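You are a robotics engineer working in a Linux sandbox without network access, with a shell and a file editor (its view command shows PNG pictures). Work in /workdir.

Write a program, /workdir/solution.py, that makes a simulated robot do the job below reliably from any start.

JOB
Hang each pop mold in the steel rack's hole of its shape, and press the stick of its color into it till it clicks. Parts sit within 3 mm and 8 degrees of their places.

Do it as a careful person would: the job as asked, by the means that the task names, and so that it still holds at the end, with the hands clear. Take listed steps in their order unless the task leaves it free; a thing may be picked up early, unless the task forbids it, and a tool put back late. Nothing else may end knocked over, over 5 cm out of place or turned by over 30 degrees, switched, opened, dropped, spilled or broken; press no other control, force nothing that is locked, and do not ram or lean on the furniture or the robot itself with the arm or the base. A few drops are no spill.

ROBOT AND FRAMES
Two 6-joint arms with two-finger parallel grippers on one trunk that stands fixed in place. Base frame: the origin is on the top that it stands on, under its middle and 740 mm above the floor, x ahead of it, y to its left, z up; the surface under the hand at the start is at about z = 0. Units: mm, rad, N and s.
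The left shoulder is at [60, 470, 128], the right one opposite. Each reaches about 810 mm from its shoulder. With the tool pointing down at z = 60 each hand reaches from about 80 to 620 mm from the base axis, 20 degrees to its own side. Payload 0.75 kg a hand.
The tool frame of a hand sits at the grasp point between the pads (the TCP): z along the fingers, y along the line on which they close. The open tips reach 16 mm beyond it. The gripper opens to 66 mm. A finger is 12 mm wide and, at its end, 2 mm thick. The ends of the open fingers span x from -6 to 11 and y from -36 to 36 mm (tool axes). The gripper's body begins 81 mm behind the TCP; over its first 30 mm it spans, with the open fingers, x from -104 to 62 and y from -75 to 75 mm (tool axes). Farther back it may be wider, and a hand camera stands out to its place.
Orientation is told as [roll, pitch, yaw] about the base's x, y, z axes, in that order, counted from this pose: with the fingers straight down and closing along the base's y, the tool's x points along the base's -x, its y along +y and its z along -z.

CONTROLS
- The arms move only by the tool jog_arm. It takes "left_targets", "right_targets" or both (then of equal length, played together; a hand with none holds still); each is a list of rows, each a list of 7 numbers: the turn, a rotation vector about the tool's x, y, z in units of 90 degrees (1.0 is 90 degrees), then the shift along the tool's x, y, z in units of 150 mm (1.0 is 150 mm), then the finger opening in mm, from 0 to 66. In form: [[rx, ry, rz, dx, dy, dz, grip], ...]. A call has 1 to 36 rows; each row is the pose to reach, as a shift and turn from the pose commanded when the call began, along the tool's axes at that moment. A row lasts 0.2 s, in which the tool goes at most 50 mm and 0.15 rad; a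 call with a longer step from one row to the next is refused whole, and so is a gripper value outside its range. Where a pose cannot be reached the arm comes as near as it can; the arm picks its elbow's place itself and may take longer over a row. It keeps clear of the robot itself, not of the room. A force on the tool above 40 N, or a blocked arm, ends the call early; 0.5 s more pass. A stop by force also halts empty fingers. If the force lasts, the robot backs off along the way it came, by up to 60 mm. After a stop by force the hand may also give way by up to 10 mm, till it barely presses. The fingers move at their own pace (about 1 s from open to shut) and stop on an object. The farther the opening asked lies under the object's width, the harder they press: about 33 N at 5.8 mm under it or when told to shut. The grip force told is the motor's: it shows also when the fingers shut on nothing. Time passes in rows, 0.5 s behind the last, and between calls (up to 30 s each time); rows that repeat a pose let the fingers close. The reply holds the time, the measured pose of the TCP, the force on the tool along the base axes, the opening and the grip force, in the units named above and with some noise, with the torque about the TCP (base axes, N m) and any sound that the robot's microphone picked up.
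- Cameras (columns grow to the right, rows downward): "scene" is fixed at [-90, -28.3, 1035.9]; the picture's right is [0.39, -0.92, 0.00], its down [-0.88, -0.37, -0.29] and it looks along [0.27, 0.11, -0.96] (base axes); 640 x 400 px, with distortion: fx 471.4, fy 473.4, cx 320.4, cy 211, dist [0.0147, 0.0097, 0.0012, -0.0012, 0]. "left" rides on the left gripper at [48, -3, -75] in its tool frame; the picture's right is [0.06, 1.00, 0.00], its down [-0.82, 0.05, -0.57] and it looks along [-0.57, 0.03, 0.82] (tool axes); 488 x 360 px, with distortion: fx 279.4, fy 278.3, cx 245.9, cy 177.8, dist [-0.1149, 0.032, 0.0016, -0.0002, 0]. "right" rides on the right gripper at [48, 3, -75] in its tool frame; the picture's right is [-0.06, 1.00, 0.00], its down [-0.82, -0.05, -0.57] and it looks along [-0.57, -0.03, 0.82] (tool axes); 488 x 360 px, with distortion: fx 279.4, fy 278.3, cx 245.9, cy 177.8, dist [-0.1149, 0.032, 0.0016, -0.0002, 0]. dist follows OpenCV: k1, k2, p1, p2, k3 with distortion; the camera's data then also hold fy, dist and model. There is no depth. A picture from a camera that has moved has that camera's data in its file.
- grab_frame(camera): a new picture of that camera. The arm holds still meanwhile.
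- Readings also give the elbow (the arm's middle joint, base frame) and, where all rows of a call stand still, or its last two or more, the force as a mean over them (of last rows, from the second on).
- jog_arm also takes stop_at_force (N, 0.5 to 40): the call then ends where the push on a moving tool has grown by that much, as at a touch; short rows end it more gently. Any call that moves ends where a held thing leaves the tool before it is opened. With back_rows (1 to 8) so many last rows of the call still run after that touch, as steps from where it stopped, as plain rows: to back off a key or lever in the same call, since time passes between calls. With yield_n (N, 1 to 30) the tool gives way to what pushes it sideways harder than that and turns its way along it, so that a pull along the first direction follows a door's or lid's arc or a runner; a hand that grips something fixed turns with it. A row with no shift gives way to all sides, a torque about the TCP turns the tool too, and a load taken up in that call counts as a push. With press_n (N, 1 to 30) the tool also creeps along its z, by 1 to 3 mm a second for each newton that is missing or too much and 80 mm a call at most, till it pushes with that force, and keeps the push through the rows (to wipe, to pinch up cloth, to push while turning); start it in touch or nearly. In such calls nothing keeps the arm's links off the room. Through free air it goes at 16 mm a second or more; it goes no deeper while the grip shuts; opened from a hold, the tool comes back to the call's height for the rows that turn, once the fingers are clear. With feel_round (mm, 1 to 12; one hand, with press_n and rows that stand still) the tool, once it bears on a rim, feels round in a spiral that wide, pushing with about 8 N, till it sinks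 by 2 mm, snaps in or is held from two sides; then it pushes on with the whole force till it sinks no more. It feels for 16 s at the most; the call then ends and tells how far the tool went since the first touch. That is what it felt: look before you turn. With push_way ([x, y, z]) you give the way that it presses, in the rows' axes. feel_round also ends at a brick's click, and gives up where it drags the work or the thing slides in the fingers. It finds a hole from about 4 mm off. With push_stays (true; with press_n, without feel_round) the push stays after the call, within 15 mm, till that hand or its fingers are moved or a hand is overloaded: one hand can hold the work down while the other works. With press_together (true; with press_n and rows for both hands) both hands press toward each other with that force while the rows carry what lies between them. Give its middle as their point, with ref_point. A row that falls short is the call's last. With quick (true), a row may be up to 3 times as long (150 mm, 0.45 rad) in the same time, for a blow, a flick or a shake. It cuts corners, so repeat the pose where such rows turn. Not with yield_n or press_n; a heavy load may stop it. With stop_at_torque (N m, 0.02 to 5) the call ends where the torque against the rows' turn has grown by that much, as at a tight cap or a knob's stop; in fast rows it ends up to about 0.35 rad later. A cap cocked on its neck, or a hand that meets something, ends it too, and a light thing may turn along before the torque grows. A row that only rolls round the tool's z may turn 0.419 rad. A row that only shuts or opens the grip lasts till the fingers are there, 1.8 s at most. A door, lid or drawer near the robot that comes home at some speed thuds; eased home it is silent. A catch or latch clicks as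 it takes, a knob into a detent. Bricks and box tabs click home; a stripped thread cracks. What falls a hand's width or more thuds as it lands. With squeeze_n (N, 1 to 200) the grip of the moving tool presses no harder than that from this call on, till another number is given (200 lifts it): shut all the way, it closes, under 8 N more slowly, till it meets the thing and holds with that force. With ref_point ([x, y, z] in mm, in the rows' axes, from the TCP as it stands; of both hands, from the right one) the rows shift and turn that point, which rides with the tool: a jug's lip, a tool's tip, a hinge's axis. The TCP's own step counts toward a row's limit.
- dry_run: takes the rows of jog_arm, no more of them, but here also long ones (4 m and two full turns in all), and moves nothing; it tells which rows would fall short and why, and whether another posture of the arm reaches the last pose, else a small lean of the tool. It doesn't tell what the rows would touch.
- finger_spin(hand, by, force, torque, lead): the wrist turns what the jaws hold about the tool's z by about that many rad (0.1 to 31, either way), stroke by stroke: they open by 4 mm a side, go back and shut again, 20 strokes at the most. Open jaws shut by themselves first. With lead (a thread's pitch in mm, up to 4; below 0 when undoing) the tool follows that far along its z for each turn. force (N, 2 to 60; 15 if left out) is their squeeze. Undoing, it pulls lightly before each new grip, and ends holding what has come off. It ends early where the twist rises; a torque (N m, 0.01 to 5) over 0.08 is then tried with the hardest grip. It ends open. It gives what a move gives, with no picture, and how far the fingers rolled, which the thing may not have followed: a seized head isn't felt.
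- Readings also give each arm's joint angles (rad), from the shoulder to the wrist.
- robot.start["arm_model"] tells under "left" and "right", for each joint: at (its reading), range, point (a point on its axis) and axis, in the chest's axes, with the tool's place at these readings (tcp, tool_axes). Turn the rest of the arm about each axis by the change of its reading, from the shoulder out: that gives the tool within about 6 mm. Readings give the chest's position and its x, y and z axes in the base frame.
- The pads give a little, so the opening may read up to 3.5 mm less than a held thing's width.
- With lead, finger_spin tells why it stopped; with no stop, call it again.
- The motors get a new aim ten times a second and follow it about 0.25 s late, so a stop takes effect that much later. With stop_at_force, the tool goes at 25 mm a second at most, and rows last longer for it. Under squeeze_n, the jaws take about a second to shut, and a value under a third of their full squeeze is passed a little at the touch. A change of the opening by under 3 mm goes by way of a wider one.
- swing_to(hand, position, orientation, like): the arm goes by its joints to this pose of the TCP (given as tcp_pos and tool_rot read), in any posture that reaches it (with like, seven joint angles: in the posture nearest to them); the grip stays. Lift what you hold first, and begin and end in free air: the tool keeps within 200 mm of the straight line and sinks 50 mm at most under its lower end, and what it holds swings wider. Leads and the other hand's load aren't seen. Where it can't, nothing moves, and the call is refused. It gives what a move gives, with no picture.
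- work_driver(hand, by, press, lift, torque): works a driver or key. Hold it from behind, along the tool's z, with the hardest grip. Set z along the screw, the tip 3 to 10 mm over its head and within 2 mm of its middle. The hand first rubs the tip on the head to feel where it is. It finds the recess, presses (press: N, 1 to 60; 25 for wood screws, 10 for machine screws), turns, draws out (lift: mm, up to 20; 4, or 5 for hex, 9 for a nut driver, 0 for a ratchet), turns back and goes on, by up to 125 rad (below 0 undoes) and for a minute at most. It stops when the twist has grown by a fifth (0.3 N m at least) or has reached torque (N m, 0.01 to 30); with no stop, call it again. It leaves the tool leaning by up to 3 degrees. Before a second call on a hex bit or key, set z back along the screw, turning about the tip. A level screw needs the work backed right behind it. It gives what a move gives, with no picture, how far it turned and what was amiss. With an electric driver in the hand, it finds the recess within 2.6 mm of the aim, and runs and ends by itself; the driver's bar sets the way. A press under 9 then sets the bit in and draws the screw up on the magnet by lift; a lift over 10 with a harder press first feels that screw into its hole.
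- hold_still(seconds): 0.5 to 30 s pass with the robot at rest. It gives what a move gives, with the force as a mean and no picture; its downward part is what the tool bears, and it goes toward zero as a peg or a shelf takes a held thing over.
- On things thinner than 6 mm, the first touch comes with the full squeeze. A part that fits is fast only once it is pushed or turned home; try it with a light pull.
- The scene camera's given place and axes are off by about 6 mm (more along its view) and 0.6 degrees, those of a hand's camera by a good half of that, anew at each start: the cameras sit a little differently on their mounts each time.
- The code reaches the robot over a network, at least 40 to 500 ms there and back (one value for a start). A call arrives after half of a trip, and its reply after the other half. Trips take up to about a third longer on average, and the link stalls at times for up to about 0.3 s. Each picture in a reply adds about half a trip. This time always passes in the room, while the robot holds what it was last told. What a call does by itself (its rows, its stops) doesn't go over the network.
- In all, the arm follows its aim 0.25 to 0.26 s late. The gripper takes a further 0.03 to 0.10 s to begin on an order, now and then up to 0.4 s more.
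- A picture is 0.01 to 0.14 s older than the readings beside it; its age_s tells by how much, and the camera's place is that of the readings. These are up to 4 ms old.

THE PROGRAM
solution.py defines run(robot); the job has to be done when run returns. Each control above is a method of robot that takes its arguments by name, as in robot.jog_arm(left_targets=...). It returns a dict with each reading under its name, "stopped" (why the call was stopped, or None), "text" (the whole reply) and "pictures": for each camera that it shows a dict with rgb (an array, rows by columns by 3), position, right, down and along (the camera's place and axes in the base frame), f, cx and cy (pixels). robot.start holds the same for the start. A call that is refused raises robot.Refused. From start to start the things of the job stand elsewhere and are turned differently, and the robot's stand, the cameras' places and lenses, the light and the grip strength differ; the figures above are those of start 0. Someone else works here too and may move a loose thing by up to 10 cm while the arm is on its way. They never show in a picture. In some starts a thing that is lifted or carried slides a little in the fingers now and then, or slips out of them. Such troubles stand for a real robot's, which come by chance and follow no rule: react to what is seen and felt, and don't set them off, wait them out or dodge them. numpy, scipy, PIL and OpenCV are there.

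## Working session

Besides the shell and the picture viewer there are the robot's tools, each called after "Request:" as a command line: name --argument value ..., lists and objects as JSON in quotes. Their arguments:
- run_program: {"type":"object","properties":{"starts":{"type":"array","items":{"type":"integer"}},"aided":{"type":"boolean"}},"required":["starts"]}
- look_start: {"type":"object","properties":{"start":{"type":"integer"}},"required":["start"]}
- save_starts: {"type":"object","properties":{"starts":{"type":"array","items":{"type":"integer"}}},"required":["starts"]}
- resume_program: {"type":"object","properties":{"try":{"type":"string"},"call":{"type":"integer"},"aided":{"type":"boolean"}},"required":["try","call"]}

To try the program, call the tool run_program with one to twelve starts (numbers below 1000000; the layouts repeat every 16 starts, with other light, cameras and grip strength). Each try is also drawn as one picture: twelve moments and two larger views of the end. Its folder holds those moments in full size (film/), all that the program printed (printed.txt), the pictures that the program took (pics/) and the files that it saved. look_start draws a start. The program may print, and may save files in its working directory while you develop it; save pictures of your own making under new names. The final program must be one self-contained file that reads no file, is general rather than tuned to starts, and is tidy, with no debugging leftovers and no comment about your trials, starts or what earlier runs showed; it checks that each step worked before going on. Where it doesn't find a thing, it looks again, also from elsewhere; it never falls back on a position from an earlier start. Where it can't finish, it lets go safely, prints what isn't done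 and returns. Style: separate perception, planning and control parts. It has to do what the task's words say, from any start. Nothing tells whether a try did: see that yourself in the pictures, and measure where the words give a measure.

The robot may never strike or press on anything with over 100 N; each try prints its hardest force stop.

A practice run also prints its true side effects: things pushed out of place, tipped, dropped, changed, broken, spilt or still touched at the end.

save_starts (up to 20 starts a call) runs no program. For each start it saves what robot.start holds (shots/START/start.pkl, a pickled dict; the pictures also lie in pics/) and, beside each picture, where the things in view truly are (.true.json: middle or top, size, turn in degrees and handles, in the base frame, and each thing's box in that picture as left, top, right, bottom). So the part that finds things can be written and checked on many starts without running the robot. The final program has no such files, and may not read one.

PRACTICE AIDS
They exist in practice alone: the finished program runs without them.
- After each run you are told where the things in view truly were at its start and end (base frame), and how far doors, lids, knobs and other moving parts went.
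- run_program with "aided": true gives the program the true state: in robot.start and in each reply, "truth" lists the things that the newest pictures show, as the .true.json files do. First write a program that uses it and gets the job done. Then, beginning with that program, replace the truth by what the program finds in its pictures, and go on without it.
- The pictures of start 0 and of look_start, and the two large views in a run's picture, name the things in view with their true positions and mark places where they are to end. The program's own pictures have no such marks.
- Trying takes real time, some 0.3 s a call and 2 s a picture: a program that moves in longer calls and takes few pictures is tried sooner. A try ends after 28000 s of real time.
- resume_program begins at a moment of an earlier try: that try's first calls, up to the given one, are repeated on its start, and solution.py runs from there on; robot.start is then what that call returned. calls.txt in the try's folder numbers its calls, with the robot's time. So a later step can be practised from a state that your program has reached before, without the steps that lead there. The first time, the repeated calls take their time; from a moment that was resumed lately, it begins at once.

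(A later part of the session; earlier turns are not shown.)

View /workdir/view/a.png

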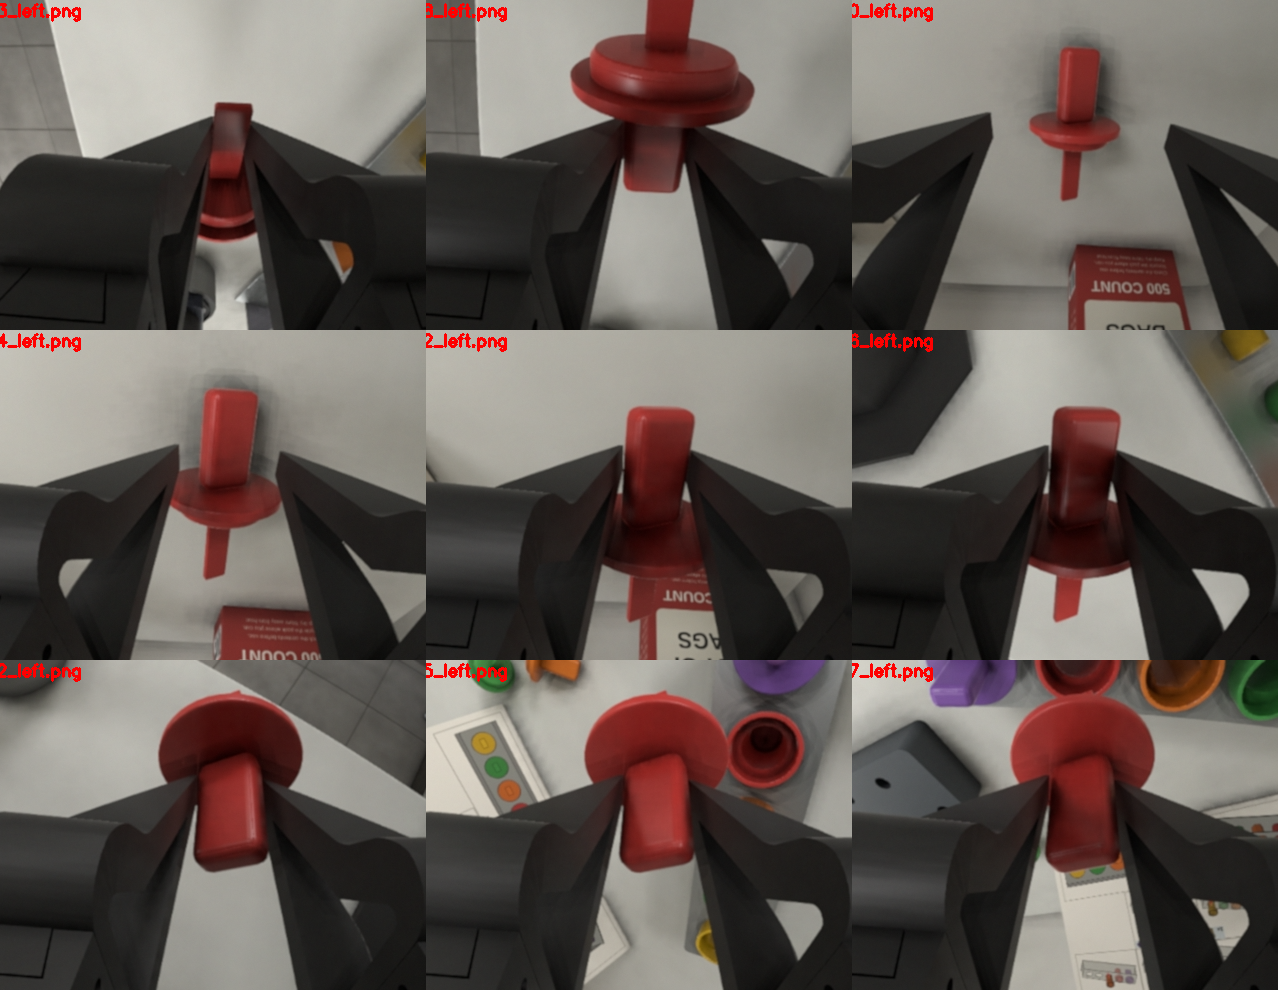

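```bash
cd /workdir; ls; ls dev; wc -l src/*.py; cat src/e_parts.py
```

```text
dev
lsttruth.py
pics
runs
shots
solution.py
src
src_v1
start0
view
base.py
build.py
cal_004_start1.pkl
cal_007_start12.pkl
cal_007_start7.pkl
cal_007_start9.pkl
crop.py
dbg.py
e1.py
e2.py
e3.py
e4.py
e5.py
ed.py
final_v1.py
fing.py
fit0.py
fit1.py
fr1.py
g1.py
g2.py
g3.py
g4.py
g5.py
guard.py
h1.py
holds.py
holds_011.pkl
holds_014.pkl
holds_015.pkl
holds_016.pkl
hp.py
inj.py
k1.py
k2.py
k3.py
k4.py
k5.py
kin1.py
lg.py
m1.py
m2.py
m3.py
m3_0.pkl
m3_1.pkl
m4.py
mk_roll.py
moves.pkl
names.py
off.py
p1.py
p2.py
p3.py
p4.py
p5.py
p6.py
p7.py
p8.py
p9.py
q1.py
q2.py
rackfits.pkl
rackfits2.pkl
ro1.py
ro2.py
ro3.py
ro4.py
ro5.py
roll.pkl
s1.py
s2.py
s3.py
s4.py
s5.py
seat.py
seated.pkl
sight_010_start0.pkl
sight_010_start12.pkl
sight_010_start5.pkl
sight_010_start7.pkl
sk.py
slim.py
sol.py
t_cal.py
thin.py
tr.py
up.py
upright.pkl
vis0.py
vw.py
w1.py
y1.py
   179 src/a_geometry.py
   190 src/b_shapes.py
   391 src/c_perception.py
    94 src/d_calibration.py
   191 src/e_parts.py
   227 src/f_world.py
   391 src/g_planning.py
   149 src/h_control.py
   613 src/i_job.py
  2425 total


# =====================================================================================
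# Perception: molds and sticks
# =====================================================================================

def part_edges(view, part, pose, spacing):
    """The edges of a part that the camera would see: its contours and, for a mold, its inside."""
    eye = (inverse(pose) @ view.pose)[:3, 3]
    groups = []
    for solid in part.solids:
        local = carry(inverse(view.pose) @ pose, solid.corners)
        flat = local[:, :2] / np.maximum(local[:, 2:], 1.0)
        hull = cv2.convexHull(flat.astype(np.float32), returnPoints=False)[:, 0]
        edges = Edges.along(solid.corners[hull], spacing, outline=True)
        shown = np.ones(len(edges), bool)
        for rest in part.solids:
            if rest is not solid and len(edges):
                shown &= ~rest.blocks(eye, edges.points, 0.3)
                edges.outline &= ~rest.blocks(eye, eye + 4 * (edges.points - eye), 0.0)
        groups.append(edges[shown])
    if eye[2] > 0:
        for depth, line in enumerate(part.openings):
            edges = Edges.along(line, spacing)
            for nearer in part.openings[:depth]:
                share = (nearer[0, 2] - eye[2]) / (edges.points[:, 2] - eye[2])
                edges = edges[within(nearer, eye + share[:, None] * (edges.points - eye), 0.8)]
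            groups.append(edges)
    return Edges.join(groups)


def within(outline, points, margin):
    """Which points lie inside a convex, anticlockwise outline by more than the margin."""
    sides = unit(np.roll(outline, -1, 0) - outline)
    offsets = points[:, None] - outline
    return (sides[:, 0] * offsets[..., 1] - sides[:, 1] * offsets[..., 0] > margin).all(1)


def fit_part(view, part, pose, prior, reaches, screens=()):
    spacing = max(2.0, 3 * np.linalg.norm(pose[:3, 3] - view.pose[:3, 3]) / view.focal[0])
    own = view.mask(part.colour)
    foreign = cv2.erode(((view.labels >= 0) & ~own).astype(np.float32), np.ones((5, 5)))

    def model(trial):
        edges = part_edges(view, part, trial, spacing)
        covered = sample(foreign, view.project(edges.points, trial)[None])[0] > 0.5
        return edges[view.unscreened(edges.points, trial, screens) & ~covered]

    fit = fit_edges(view, model, pose, prior, reaches, own.astype(np.float32), bleed=0.4)
    fit.share = fit.count / max(len(part_edges(view, part, fit.pose, spacing)), 1)
    return fit


def resting_prior(part, pose):
    """A prior that says how a part in about this pose must rest: level, or on its flange and one end."""
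    if min(lean(pose), np.pi - lean(pose)) < 6 * DEG:
        loose = near(pose, 20 * DEG, 8.0)
        return lambda trial: np.r_[loose(trial), trial[:2, 2] / (0.15 * DEG)]

    def lows(trial):
        heights = [(solid.corners @ trial[2, :3]).min() + trial[2, 3] for solid in part.solids]
        return np.array([heights[0], min(heights[1:])])

    top = min((0.0, BLOCK_TOP, RACK_TOP), key=lambda z: abs(lows(pose)[0] - z))
    loose = near(pose, 12 * DEG, 10.0)
    return lambda trial: np.r_[loose(trial), (lows(trial) - top) / 2.5, np.diff(lows(trial)) / 0.15]


def track_part(view, part, pose, screens=()):
    """Refine a pose that is nearly right. The part is taken to be at rest, unless the picture says otherwise."""
    reaches = (8, 6, 4, 3, 2, 2)
    free = fit_part(view, part, pose, near(pose, 8 * DEG, 8.0), reaches, screens)
    settled = fit_part(view, part, pose, resting_prior(part, pose), reaches, screens)
    return settled if settled.support > 0.9 * free.support else free


def refine_guesses(view, part, guesses, screens=()):
    """The best fit from rough poses whose turn about the part's own axis is unknown."""
    rough = [fit_part(view, part, trial, near(trial, (DEG, DEG, 8 * DEG), 15), (10, 7, 4), screens)
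             for guess in guesses for trial in guess @ turn_z(part.rolls)]
    rough.sort(key=lambda fit: -fit.support * fit.quality)
    fits = [track_part(view, part, fit.pose, screens) for fit in rough[:3]]
    return max(fits, key=lambda fit: fit.support * fit.quality, default=None)


def turned_by_handle(view, pose):
    """A stick's pose with the turn that the end face of its handle shows, if that is clearly a better one."""
    if unit((inverse(pose) @ view.pose)[:3, 3] - (0, 0, HANDLE_TOP))[2] < 0.6:
        return pose
    cell, turns, image = 0.4, np.arange(90) * 2 * DEG, np.log(view.rgb + 0.06)
    x, y = np.meshgrid(*[np.arange(-42, 43) * cell] * 2)
    grid = np.dstack([x, y, np.full_like(x, HANDLE_TOP - 1.2)])
    centred = np.exp(-0.5 * (x * x + y * y) / 6 ** 2) * (np.hypot(x, y) < 5)

    def score(turn):
        face, total = sample(image, view.project(grid, pose @ turn_z(turn))), 0
        for axis, (reach, length) in enumerate((HANDLE_HALF[::-1], HANDLE_HALF)):
            along, offset = int(2 * (length - 2.5) / cell) | 1, round((reach - 0.8) / cell)
            side, across = ((along, 1), (1, 5)) if axis == 0 else ((1, along), (5, 1))
            slope = np.linalg.norm(cv2.blur(np.gradient(face, cell, axis=axis), side), axis=2)
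            edge = cv2.blur(slope / (slope + 0.4), across)
            total = total + along * (np.roll(edge, offset, axis) + np.roll(edge, -offset, axis))
        return (total * centred).max()

    scores = np.array([score(turn) for turn in turns])
    return pose @ turn_z(off_symmetry(turns[scores.argmax()], 2)) if scores.max() > 1.12 * scores[0] else pose


def silhouette_guesses(view, part, own, tops):
    """Resting poses whose silhouettes best cover patches of a mask, best first, with their scores.

    tops(spot) gives the heights of what the part could rest on there.
    """
    hidden = np.zeros(own.shape, np.uint8)
    for pose, solid, _ in view.screens:
        view.paint(hidden, pose, [solid])
    worth = np.where(own, 1.0, np.where(view.labels == View.NEUTRAL, -1.0, -0.4) * (hidden == 0)).astype(np.float32)
    best = []
    for pixel, spot, area in patches(view, own, 40.0):
        if 350 < area < 25000:
            kept = []
            guesses = patch_guesses(view, part, worth, pixel, spot, area, tops(spot))
            for score, pose in sorted(guesses, key=lambda guess: -guess[0]):
                if len(kept) < 4 and not any(alike(pose, known, 20, 25 * DEG) for _, known in kept):
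                    kept.append((score, pose))
            best += kept
    return sorted(best, key=lambda guess: -guess[0])


def patch_guesses(view, part, worth, pixel, spot, area, heights):
    """Slide the silhouette of each resting pose over one patch."""
    size, margin, per_mm = 130, 22, 0.55
    scale = per_mm * np.linalg.norm(spot - view.pose[:3, 3]) / view.focal[0]
    origin = pixel - size / 2 / scale
    matrix = np.c_[scale * np.eye(2), (0.5 - origin) * scale - 0.5]
    window = cv2.warpAffine(cv2.GaussianBlur(worth, (0, 0), 0.4 / scale), matrix, (size, size))
    for (odds, resting), height in itertools.product(part.rests, heights):
        if carry(resting, part.hull)[:, 2].min() + height < -10:
            continue
        middle = carry(resting, part.middle[None])[0]
        spot = view.at_height(pixel, middle[2] + height)
        pose = moved(resting, spot - middle)
        stencil = view.paint(np.zeros((size - 2 * margin,) * 2, np.uint8), pose, part.solids,
                             origin + margin / scale, scale).astype(np.float32)
        _, score, _, corner = cv2.minMaxLoc(cv2.matchTemplate(window, stencil, cv2.TM_CCORR))
        found = view.at_height(pixel + (np.array(corner) - margin) / scale, spot[2])
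        if found is not None:
            covered = max(stencil.sum(), 1)
            score *= odds * (0.9 if height and lean(pose) > 0.1 else 1)
            yield score / np.clip(area * per_mm ** 2, covered, 1.6 * covered), moved(pose, found - spot)


def alike(a, b, distance, angle):
    """Whether two poses of a part have about the same place and axis."""
    return np.linalg.norm(a[:3, 3] - b[:3, 3]) < distance and a[:3, 2] @ b[:3, 2] > np.cos(angle)


def bears_out(view, part, pose, screens=()):
    """Whether a picture has the part's colour where a pose puts it, as far as that is in sight."""
    points = part.hull * (0.8, 0.8, 0.9)
    pixels = view.project(points[view.unscreened(points, pose, screens)], pose)
    return len(pixels) < 3 or sample(view.mask(part.colour).astype(np.float32), pixels[None]).mean() > 0.55


def measure_grasp(view, tool, hold):
    """Where a held part really sits: the tool's pose in its frame, or None if it is not seen."""
    expected = tool @ inverse(hold.grasp)
    pinch = tool @ shift(*PINCH)

    def tried(swing, slide, reaches=(14, 10, 6, 4, 3, 2, 2)):
        start = pinch @ shift(0, 0, slide) @ turn_y(swing) @ inverse(pinch) @ expected
        carrier = inverse(start) @ pinch
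        loose = near(start @ carrier, (2.5 * DEG, 8 * DEG, 6 * DEG), (4, 0.7, 4))
        return fit_part(view, hold.part, start, lambda pose: loose(pose @ carrier), reaches)

    def merit(trial):
        """The farther a fit has the part swing in the fingers, the better it has to be."""
        return trial.support * trial.quality / (1 + min(apart(trial.pose, expected)[1] / (35 * DEG), 0.25))

    fit = max(tried(0, 0, (4, 3, 2, 2)), tried(0, 0), key=merit)
    if fit.quality < 0.65:
        fits = [tried(swing * DEG, slide) for swing in range(-60, 61, 12) for slide in (-4, 3, 10)]
        fit = max([fit, *fits], key=merit)
    if fit.quality < 0.45 or fit.support < 15:
        return None
    if isinstance(hold.part, Mold):
        return inverse(fit.pose) @ tool
    grasp = inverse(turned_by_handle(view, fit.pose)) @ tool
    roll = off_symmetry(heading(grasp[:3, 1]), 4)
    # A stick that sits a little rolled on its flats may partly square up as it is pressed.
    return turn_z(-roll / 3) @ grasp if abs(roll) < 16 * DEG else grasp
```

```bash
cd /workdir; cat src/i_job.py
```

```text
# =====================================================================================
# Control: looking and moving with the room in mind
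# =====================================================================================

def trace(*words):
    pass


class Worker:
    """Moves one arm at a time along planned paths, and takes pictures with true camera poses."""

    SWINGS = ((0, 0), (0.9, -1.0), (0.5, 0.9))      # ways to park the arms, which hide different spots

    def __init__(self, robot):
        self.rig, self.world = Rig(robot), World()
        self.lenses = {hand: View(robot.start["pictures"][hand]) for hand in HANDS}
        seats = {hand: inverse(self.rig.read(hand)) @ self.lenses[hand].told for hand in HANDS}
        self.calibration = Calibration(self.rig.arms, seats)
        self.planner = Planner(self.calibration, self.world, self.can_reach)
        self.scene_error = np.eye(4)
        for hand, view in self.lenses.items():
            fit = fit_fingers(view, self.rig.read(hand), self.rig.gap(hand))
            if fit.quality > 0.5:
                self.calibration.add_fingers(hand, view.pose, fit)

    def tool(self, hand):
        return self.calibration.tool(hand, self.rig.joints(hand))

    def path_to(self, hand, goal):
        return self.planner.path(hand, self.rig.joints(hand), goal, self.rig.gap(hand))

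    def can_reach(self, hand, postures, opening):
        """The robot judges by the fingers' present gap, so empty ones are narrowed before a no is taken."""
        allowed = self.rig.allows(hand, postures)
        if not allowed and self.world.hold is None:
            self.rig.grip(hand, opening)
            allowed = self.rig.allows(hand, postures)
            self.rig.grip(hand, OPEN)
        return allowed and self.path_to(hand, postures[0]) is not None

    def hands_for(self, spot):
        """Both hands, the one with the nearer shoulder first."""
        return sorted(HANDS, key=lambda hand: np.linalg.norm(self.rig.arms[hand].shoulder[:2] - spot[:2]))

    def posed(self, hand, view):
        """Give a hand's picture the camera's true pose, and what screens it."""
        tool, hold = self.tool(hand), self.world.hold
        view.pose = tool @ self.calibration.seat(hand)
        view.screens = [(tool, solid, 2.0) for solid in finger_solids(self.rig.gap(hand))]
        view.load = (tool @ inverse(hold.grasp), hold.part.solids) if hold and hold.hand == hand else None
        return view

    def view(self, hand):
        return self.posed(hand, View(self.rig.picture(hand)))

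    def scene_views(self):
        """Pictures of the whole table, each with the arms parked in another way."""
        for swings in self.SWINGS:
            for hand, swing in zip(HANDS, swings):
                with contextlib.suppress(Setback):
                    self.park(hand, swing)
            view = View(self.rig.picture("scene"))
            view.pose = self.scene_error @ view.told
            yield view

    def look_at(self, hand, points, slant, like=None, **options):
        """A picture of some points from a posture near `like`, or None if the hand cannot get one."""
        like = self.rig.joints(hand) if like is None else like
        goal = self.planner.look(hand, self.posed(hand, self.lenses[hand]), points, like, slant * DEG,
                                 self.rig.gap(hand), **options)
        if goal is None or self.path_to(hand, goal) is None:
            return None
        self.travel(hand, goal)
        return self.view(hand)

    def park(self, hand, swing=0.0):
        arm = self.rig.arms[hand]
        reach = 275 if swing else 210        # drawn in and swung aside, the elbow would stand out sideways
        tool = shift(*arm.shoulder) @ turn_z(-arm.side * swing) @ shift(reach, -20 * arm.side, 190) @ DOWN
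        goal = self.calibration.joints(hand, tool)
        if self.rig.miss(hand, goal) > 30:
            self.travel(hand, goal, alone=False)

    def travel(self, hand, goal, alone=True):
        """Go to a posture by a free path. The other arm is parked first."""
        if alone:
            self.park(other(hand))
        corners = self.path_to(hand, goal)
        if corners is None:
            raise Setback(f"there is no free path for the {hand} arm")
        try:
            self.rig.follow(hand, self.planner.steps(hand, corners, 30, 0.1))
        except Setback:
            self.planner.caution = min(self.planner.caution + 6, 18)
            raise

    def travel_to(self, hand, tool):
        """Go to a true tool pose by a free path."""
        goal = self.calibration.joints(hand, tool)
        if not np.isfinite(goal).all():
            raise Setback(f"the {hand} arm does not reach so far")
        self.travel(hand, goal)
        self.rig.settle(hand, goal, 3)

    def glide(self, hand, tool):
        """Move the tool in a straight line to a true pose; gives the posture for that pose."""
        start = self.tool(hand)
        distance, angle = apart(start, tool)
        shares = np.linspace(0, 1, int(max(distance / 9, angle / 0.06)) + 2)
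        q, leeway = self.planner.postures(hand, np.array([between(start, tool, share) for share in shares]))
        if leeway.min() < -0.08:
            raise Setback(f"the {hand} arm cannot go straight there")
        self.rig.follow(hand, q)
        return q[-1]

    def advance(self, hand, tool, tolerance):
        """Glide a short way and settle; tells whether nothing was in the way."""
        way = unit(tool[:3, 3] - self.tool(hand)[:3, 3])
        goal = self.glide(hand, tool)
        short = (tool - self.tool(hand))[:3, 3] @ way
        if short < 7:
            self.rig.settle(hand, goal, tolerance)
        trace("    adv", short, (self.tool(hand) - tool)[:3, 3], self.rig.miss(hand, goal))
        return min(short, (tool - self.tool(hand))[:3, 3] @ way) < 3.5

    def withdraw(self, hand, width):
        """Open the fingers a little, draw them back, and open them wide."""
        self.rig.grip(hand, width + SPARE)
        self.glide(hand, self.tool(hand) @ shift(0, 0, -BACK_OFF))
        self.rig.grip(hand, OPEN)


# =====================================================================================
# The job: finding things
# =====================================================================================

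class Finder(Worker):
    """Keeps the world up to date by taking the right pictures."""

    def get_to_know_room(self):
        """Find the furniture, calibrate on the rack, and then find the parts roughly."""
        world, found = self.world, set()
        world.survey_furniture(View(self.rig.robot.start["pictures"]["scene"]))
        for view in self.scene_views():
            found |= world.survey_furniture(view, found)
            if {"rack", "block", "leaflet"} <= found:
                break
        if "rack" not in world.furniture:
            world.furniture["rack"] = self.seek_rack()
        self.calibration.rack_stands_at(world.furniture["rack"])
        for hand in self.hands_for(world.furniture["rack"][:3, 3]):
            self.calibrate(hand)
        self.align_scene()
        for view in self.scene_views():
            world.survey_from_afar(view)
            if len(world.poses) == len(PARTS):
                break
        trace("room", {name: pose[:2, 3] for name, pose in world.furniture.items()}, self.scene_error[:3, 3],
              {part.name: (pose[:3, 3], round(lean(pose) / DEG)) for part, pose in world.poses.items()})

    def seek_rack(self):
        for view in self.sweep(np.array([250.0, 0, 0])):
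            if (pose := find_rack(view)) is not None:
                return pose
        raise Impasse("the rack was not found")

    def calibrate(self, hand):
        """Show the rack to a hand from several postures, and solve for what the readings miss."""
        calibration, taken, good, misses = self.calibration, [], 0, 0
        while good < 7 and len(taken) < 14:
            goal = self.planner.calibration_look(hand, taken, first=good < 2)
            if goal is None:
                break
            taken.append(goal)
            try:
                self.travel(hand, goal)
            except Setback:
                continue
            view, rack = self.view(hand), calibration.rack
            fit = fit_plate(view, RACK_EDGES, rack, near(rack, 2 * DEG, 10), (8, 6, 4, 3, 2, 2))
            if good < 2 or fit.quality < 0.75:
                fit = find_rack_near(view, rack, 60 if good < 2 else 120)
            trace("cal", hand, fit.count, fit.quality, to_step(inverse(rack) @ fit.pose) / np.repeat([DEG, 1], 3))
            if fit.quality < 0.7 or fit.support < 70:
                misses += 1
                if misses % 2 == 0 and self.refind_rack():
                    calibration.rack_stands_at(self.world.furniture["rack"])
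                continue
            if good and np.linalg.norm(fit.pose[:2, 3] - rack[:2, 3]) > (12 if good >= 3 else 25):
                calibration.rack_stands_at(fit.pose)
            calibration.add_rack(hand, self.rig.joints(hand), view.pose, fit)
            calibration.solve()
            self.world.furniture["rack"] = calibration.rack
            good += 1
        trace("calibrated", calibration.rack[:3, 3], calibration.errors[hand] / np.r_[[DEG] * 9, [1] * 3, [DEG] * 3, [1] * 3])
        if good < 3:
            raise Setback(f"the {hand} hand got no good look at the rack")

    def align_scene(self):
        """Put the scene camera's pose right, by where it shows the rack."""
        rack = self.calibration.rack
        seen = next((pose for pose in map(find_rack, self.scene_views()) if pose is not None), rack)
        if np.all(np.array(apart(seen, rack)) < (35, 4 * DEG)):
            self.scene_error = rack @ inverse(seen)
        self.world.furniture["rack"] = seen
        self.world.furniture = {name: self.scene_error @ pose for name, pose in self.world.furniture.items()}

    def refind_rack(self):
        """Look for the rack from afar; tells whether it has been moved."""
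        pose = next((pose for pose in map(self.world.rack_from_afar, self.scene_views()) if pose is not None), None)
        trace("refind rack", None if pose is None else apart(pose, self.world.furniture["rack"]))
        if pose is None or np.all(np.array(apart(pose, self.world.furniture["rack"])) < (6, 2.5 * DEG)):
            return False
        self.world.move_rack(pose)
        return True

    def find(self, part):
        """Measure a loose part from close by. It is sought all over the table if it is not where it was."""
        world = self.world
        last = world.poses[part][:3, 3] if part in world.poses else world.furniture["rack"][:3, 3]
        if part in world.poses and self.examine(part):
            return
        for view in itertools.chain(self.scene_views(), self.sweep(last)):
            for _ in range(3):
                world.survey_from_afar(view)
                for twin in world.loose(part.colour):
                    if part not in world.poses and twin in world.poses and twin not in world.measured:
                        self.examine(twin)           # from afar, one may have been taken for the other
                if part in world.poses and self.examine(part):
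                    return
        raise Impasse(f"the {part.name} was not found")

    def sweep(self, start):
        """Pictures from high above spots all over the table, beginning near one."""
        spots = np.array(list(itertools.product(range(-20, 520, 160), range(-450, 451, 180), [20.0])))
        for spot in sorted(spots, key=lambda spot: np.linalg.norm(spot - start)):
            for hand in self.hands_for(spot):
                view = self.look_at(hand, ring(ellipse(60, corners=8), 0) + spot, 10, distances=(260, 320))
                if view is not None:
                    yield view
                    break

    def examine(self, part):
        """Look closely where a part is thought to be; tells whether it was seen, there or nearby."""
        world, pose = self.world, self.world.poses[part]
        for hand, slant in itertools.product(self.hands_for(pose[:3, 3]), (35 if upright_stick(part, pose) else 5, 25)):
            view = self.look_at(hand, carry(pose, part.hull), slant, without=[part])
            if view is not None:
                if part in world.survey_closely(view):
                    trace("found", part.name, hand, world.poses[part][:3, 3], round(lean(world.poses[part]) / DEG))
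                    return True
                if part not in world.poses or not world.unexplained(view, part.colour, [], 0).any():
                    break
        trace("not found", part.name, pose[:3, 3])
        world.dead_ends.append((part, pose[:3, 3]))
        world.forget(part)
        return False

    def inspect(self, part, hands):
        """Look closely at a part that should be home; tells whether it is about there."""
        for _ in range(2):
            for hand, slant in itertools.product(hands, (15, 30) if isinstance(part, Mold) else (42, 28)):
                view = self.look_at(hand, carry(self.world.poses[part], part.crown), slant, without=[part])
                if view is not None and self.world.sight_seated(view, part):
                    trace("seated", part.name, hand, self.world.misfit(part) / (1, 1, DEG, DEG))
                    return True
            trace("not seated", part.name)
            if not self.refind_rack():
                break
        return False

    def sight_home(self, part, hand, hover):
        """With a part in hand, measure its hole or its mold from near the pose that the hand will hover at."""
        world, mold = self.world, MOLDS[part.colour]
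        options = dict(like=self.calibration.joints(hand, hover), turn=moved(hover, -hover[:3, 3]))
        for slant in (15, 32):
            if part is mold:
                points = carry(world.furniture["rack"], HOLE_EDGES[part.colour].points)
                view = self.look_at(hand, points, slant, without=["rack"], **options)
                seen = view is not None and world.sight_hole(view, part.colour)
            else:
                view = self.look_at(hand, carry(world.poses[mold], mold.crown), slant, without=[mold], **options)
                seen = view is not None and world.sight_seated(view, mold)
            trace("  home seen", seen, world.home(part)[:3, 3])
            if seen:
                return
        self.refind_rack()
        raise Setback(f"the place for the {part.name} is not where it was")


# =====================================================================================
# The job: bringing the parts home
# =====================================================================================

class Job(Finder):
    """Molds first, in the leaflet's order, then the sticks."""

    ROUNDS, TRIES = 3, 10
    SEEN_WITHIN = {Mold: (6, 4, 5 * DEG, 8 * DEG), Stick: (9, 11, 9 * DEG, np.pi)}      # see World.misfit
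    MISHAPS = (Setback, ValueError, cv2.error)

    def __init__(self, robot):
        super().__init__(robot)
        self.clicked = set()         # sticks that were heard to click
        self.hands = {}              # part -> both hands, the one that put it home first
        self.reasons = {}            # part -> what last went wrong with it

    def do(self):
        world = self.world
        self.get_to_know_room()
        for _ in range(self.ROUNDS):
            for part in [*MOLDS.values(), *PARTS]:
                if part not in world.placed and (isinstance(part, Mold) or MOLDS[part.colour] in world.placed):
                    self.bring_home(part)
            for colour in COLOURS:
                stick = STICKS[colour]
                top = stick if stick in self.clicked or world.seated(stick) else MOLDS[colour]
                if top in world.placed and not self.attempt(top, self.confirm, top):
                    world.placed.discard(top)
            if len(world.placed) == len(PARTS):
                break
            world.dead_ends.clear()

    def attempt(self, part, step, *arguments):
        """Do a step and give what it gives; if it goes wrong, note why and give None."""
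        try:
            return step(*arguments)
        except self.MISHAPS as mishap:
            trace("SETBACK", part and part.name, repr(mishap))
            self.reasons[part] = mishap
            return None

    def bring_home(self, part):
        """Take and put a part until it is seen to be home, or there is no way on."""
        shunned, self.rig.clicked, self.planner.caution = [], False, 0
        for _ in range(self.TRIES):
            done = self.attempt(part, self.next_move, part, shunned)
            if done:
                self.world.placed.add(part)
                return
            if done is None:
                self.attempt(None, self.recover)
            if isinstance(part, Stick) and self.rig.clicked:
                self.clicked.add(part)
            if done is None and isinstance(self.reasons[part], Impasse):
                break
        self.free_hands()

    def next_move(self, part, shunned):
        """Tells whether a part is home; if it is not, moves it one leg nearer."""
        world = self.world
        if world.hold is None:
            in_rack = world.seated(part) and self.inspect(part, self.hands_to_see(part))
            if in_rack and self.is_home(part):
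                return True
            if part in self.clicked:
                raise Impasse(f"the {part.name} has clicked, but was not seen in its place")
            if not in_rack:
                self.find(part)
                if self.is_home(part):
                    return True
            self.pick(part, shunned)
        if world.hold is not None:
            self.put(shunned)
        return False

    def hands_to_see(self, part):
        return self.hands.get(part) or self.hands_for(self.world.home(part)[:3, 3])

    def is_home(self, part):
        """A mold is home if it is seen to be. A stick must also have clicked, which tells more than a picture can."""
        return self.fits(part) and (isinstance(part, Mold) or part in self.clicked)

    def fits(self, part):
        return (self.world.misfit(part) < self.SEEN_WITHIN[type(part)]).all()

    def confirm(self, part):
        return self.inspect(part, self.hands_to_see(part)) and self.is_home(part)

    # ---------------------------------------------------------------------------------
    # Taking

    def pick(self, part, shunned):
        """Grasp a part and lift it. A stick that already sits in its mold is pressed instead."""
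        world, rig = self.world, self.rig
        leg = self.planner.route(part, shunned)
        if leg is None:
            raise Impasse(f"there is no way to take the {part.name}")
        hand, tool = leg.hand, leg.start @ leg.grasp
        trace("pick", part.name, hand, "slant", round(180 - lean(tool) / DEG), "tilt", round(180 - lean(leg.grasp) / DEG),
              leg.width, "to", leg.place[:3, 3], round(lean(leg.place) / DEG), leg.home)
        shunned.append((hand, tool))
        self.travel_to(hand, tool @ shift(0, 0, -BACK_OFF))
        self.last_look(hand, part)
        tool = moved(tool, (world.poses[part] - leg.start)[:3, 3])
        rig.grip(hand, leg.width + SPARE)
        try:
            self.reach_round(hand, part, tool)
            hold = self.close_on(leg, part)
        except Setback:
            self.withdraw(hand, leg.width)
            raise
        in_mold = isinstance(part, Stick) and leg.home and self.fits(part)
        world.forget(part)
        world.hold = hold
        if in_mold:
            place = moved(leg.place, (tool @ inverse(leg.grasp) - leg.place)[:3, 3])
            self.glide(hand, place @ hold.grasp)
            self.press(place)
            self.release(leg.place)
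        else:
            self.glide(hand, moved(tool, (0, 0, LIFT)))
            self.check_hold()

    def last_look(self, hand, part):
        """See that a part is still in front of the fingers, and measure it from there."""
        world, view, before = self.world, self.view(hand), self.world.poses[part]
        if world.seated(part):
            world.sight_seated(view, part)
        elif part not in world.survey_closely(view) and not bears_out(view, part, before):
            raise Setback(f"the {part.name} is not where it was")
        if part not in world.poses or not alike(before, world.poses[part], 7, 12 * DEG):
            raise Setback(f"the {part.name} has moved")
        turn = off_symmetry(heading((inverse(before) @ world.poses[part])[:3, 0]), 2)
        if upright_stick(part, before) and not world.seated(part) and abs(turn) > 20 * DEG:
            raise Setback(f"the {part.name} has turned")
        trace("  last look", to_step(inverse(before) @ world.poses[part]) / np.repeat([DEG, 1], 3))

    def reach_round(self, hand, part, tool):
        """Bring the open fingers round a part, with one more look just before."""
        self.rig.settle(hand, self.glide(hand, tool @ shift(0, 0, -26)), 1.5)
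        pose = self.world.poses[part]
        if not bears_out(self.view(hand), part, pose, self.world.screens(pose[:3, 3], [part])):
            raise Setback(f"the {part.name} is no longer in front of the fingers")
        if not (self.advance(hand, tool @ shift(0, 0, -12), 1.6) and self.advance(hand, tool, 1.0)):
            raise Setback(f"the fingers did not get round the {part.name}")

    def close_on(self, leg, part):
        """Shut the fingers. Their gap tells whether they hold the part, and across which of its sides."""
        self.rig.grip(leg.hand, 0)
        trace("  gripped", self.rig.gap(leg.hand))
        sides = [(leg.width, leg.grasp)]
        for halves in (HANDLE_HALF, BLADE_HALF):
            if leg.width / 2 in halves:
                sides.append((2 * sum(halves) - leg.width, turn_z(np.pi / 2) @ leg.grasp))
        for width, grasp in sides:
            if -4.5 < self.rig.gap(leg.hand) - width < (3 if isinstance(part, Stick) else 4):
                return Hold(leg.hand, part, grasp, width)
        raise Setback(f"the fingers did not close on the {part.name}")

    def check_hold(self):
        """Measure how the part sits in the fingers, or find that it has left them."""
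        world, hold = self.world, self.world.hold
        tool, view = self.tool(hold.hand), self.view(hold.hand)
        view.load = None
        pose, empty = tool @ inverse(hold.grasp), self.rig.gap(hold.hand) < min(hold.width - 5, 6)
        grasp = None if empty else measure_grasp(view, tool, hold)
        trace("  hold", self.rig.gap(hold.hand), None if grasp is None else to_step(inverse(grasp) @ hold.grasp) / np.repeat([DEG, 1], 3))
        if grasp is not None:
            hold.grasp = grasp
        elif empty or not bears_out(view, hold.part, pose):
            if self.rig.gap(hold.hand) > 6:
                self.lay_down()
                raise Setback(f"the {hold.part.name} sat askew in the fingers")
            home = world.home(hold.part)
            below = moved(hold.part.rests[0][1], (*pose[:2, 3], 0))
            world.note(hold.part, home if np.linalg.norm((pose - home)[:2, 3]) < 15 else below, measured=False)
            world.hold = None
            self.rig.grip(hold.hand, OPEN)
            raise Setback(f"the {hold.part.name} is not in the fingers")

    # ---------------------------------------------------------------------------------
    # Putting

    def put(self, shunned):
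        """Put the held part home, or down where it can be taken in a better way."""
        world, hold = self.world, self.world.hold
        hand, part = hold.hand, hold.part
        leg = self.planner.route(part, shunned) if hold.refusals < 2 else None
        if leg is None:
            self.lay_down()
            return
        place = leg.place
        trace("put", part.name, place[:3, 3], leg.home)
        if leg.home:
            twist = inverse(world.home(part)) @ place
            self.sight_home(part, hand, moved(place @ hold.grasp, (0, 0, LIFT)))
            place = world.home(part) @ twist
        self.travel_to(hand, moved(place @ hold.grasp, (0, 0, LIFT)))
        self.check_hold()
        if not np.all(np.array(apart(leg.grasp, hold.grasp)) < (12, 10 * DEG)):
            raise Setback(f"the {part.name} has slid in the fingers")
        if not leg.home:
            self.set_down(place)
            return
        self.hands[part] = [hand, other(hand)]
        if isinstance(part, Mold):
            self.lower(place, ((70, 0.9), (57, 1.5), (42, 1.5), (27, 1.2), (13, 1.0), (0.5, 1.0)))
        else:
            self.lower(place, ((56, 1.5), (42, 1.6), (27, 1.6), (13, 1.2), (7.5, 0.5)))
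            if not self.rig.clicked:
                self.glide(hand, moved(place @ hold.grasp, (0, 0, 2)))
            self.press(place)
        self.release(place)

    def lower(self, place, stations):
        """Lower the held part to heights above a place, each within a tolerance; the first one is in free air.

        It is lifted again if it meets anything, unless it has clicked.
        """
        hold = self.world.hold
        (height, tolerance), *rest_of_way = stations
        self.rig.settle(hold.hand, self.glide(hold.hand, moved(place @ hold.grasp, (0, 0, height))), tolerance)
        for height, tolerance in rest_of_way:
            free = self.advance(hold.hand, moved(place @ hold.grasp, (0, 0, height)), tolerance)
            if self.rig.clicked:
                return
            if not free:
                hold.refusals += 1
                self.glide(hold.hand, moved(place @ hold.grasp, (0, 0, LIFT)))
                raise Setback(f"the {hold.part.name} met something on its way down")

    def set_down(self, place):
        """Lower the held part till it touches the table, and let go."""
        hold = self.world.hold
        self.lower(place, ((48, 4), (30, 1.6)))
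        for height, tolerance in ((14, 1.6), (0.5, 1.2)):
            if not self.advance(hold.hand, moved(place @ hold.grasp, (0, 0, height)), tolerance):
                self.rig.push(hold.hand, 1)
                break
        self.release(place)

    def lay_down(self):
        """Set the held part down anywhere there is room."""
        hold, place = self.world.hold, self.planner.resting_place()
        trace("lay down", hold.part.name, None if place is None else place[:3, 3])
        if place is None:
            raise Impasse(f"there is no room to set down the {hold.part.name}")
        self.travel_to(hold.hand, moved(place @ hold.grasp, (0, 0, LIFT)))
        self.set_down(place)

    def press(self, place):
        """Press the held stick into its mold, harder and harder till it clicks; then ease off."""
        rig, hold = self.rig, self.world.hold

        def height():
            return (self.tool(hold.hand) - place @ hold.grasp)[2, 3]

        trace("  pre-press", (self.tool(hold.hand) - place @ hold.grasp)[:3, 3], rig.state[f"{hold.hand}_contact_force"])
        for force in (8, 13, 19, 26):
            on_rim = force > 8 and height() > PLUG_DEPTH - 2
            rig.push(hold.hand, force, **(dict(feel_round=4) if on_rim else {}))
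            trace("  press", force, on_rim, (self.tool(hold.hand) - place @ hold.grasp)[:3, 3], rig.state[f"{hold.hand}_contact_force"], rig.state.get("heard"), rig.state["stopped"])
            if rig.clicked or height() < -6:
                break
        rig.push(hold.hand, 1)
        trace("  eased", (self.tool(hold.hand) - place @ hold.grasp)[:3, 3], rig.state[f"{hold.hand}_contact_force"])

    def release(self, place):
        hold, self.world.hold = self.world.hold, None
        self.world.note(hold.part, place, measured=True)
        self.withdraw(hold.hand, hold.width)

    # ---------------------------------------------------------------------------------
    # When something has gone wrong

    def recover(self):
        """Raise a hand that is still low, see whether it holds what it held, and open an empty one."""
        for hand in HANDS:
            tool, hold = self.tool(hand), self.world.hold
            holding = hold is not None and hold.hand == hand
            if holding and self.rig.clicked:
                self.release(self.world.home(hold.part))
            elif holding:
                self.rig.grip(hand, 0)
                lowest = carry(tool @ inverse(hold.grasp), hold.part.hull)[:, 2].min()
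                if lowest < LIFT - 15:
                    self.glide(hand, moved(tool, (0, 0, LIFT - lowest)))
                self.check_hold()
            else:
                if self.planner.clearance(hand, self.rig.joints(hand)[None], self.rig.gap(hand))[0] < 8:
                    self.glide(hand, tool @ shift(0, 0, -40))
                self.rig.grip(hand, OPEN)

    def free_hands(self):
        """Set down what is held, if anything."""
        for _ in range(3):
            if self.world.hold is not None:
                self.attempt(None, self.lay_down)
            if self.world.hold is not None:
                self.attempt(None, self.recover)

    def wind_up(self):
        """Leave the hands empty and clear of the work, and print what is not done."""
        self.free_hands()
        for hand in HANDS:
            self.attempt(None, self.park, hand)
        for part in PARTS:
            if part not in self.world.placed:
                reason = f" ({self.reasons[part]})" if part in self.reasons else ""
                print(f"Not done: the {part.name} was not seen in its place{reason}.")


def run(robot):
    job = Job(robot)
    try:
        job.do()
    except Job.MISHAPS as mishap:
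        print(f"Stopped early: {mishap}.")
    finally:
        job.wind_up()
```

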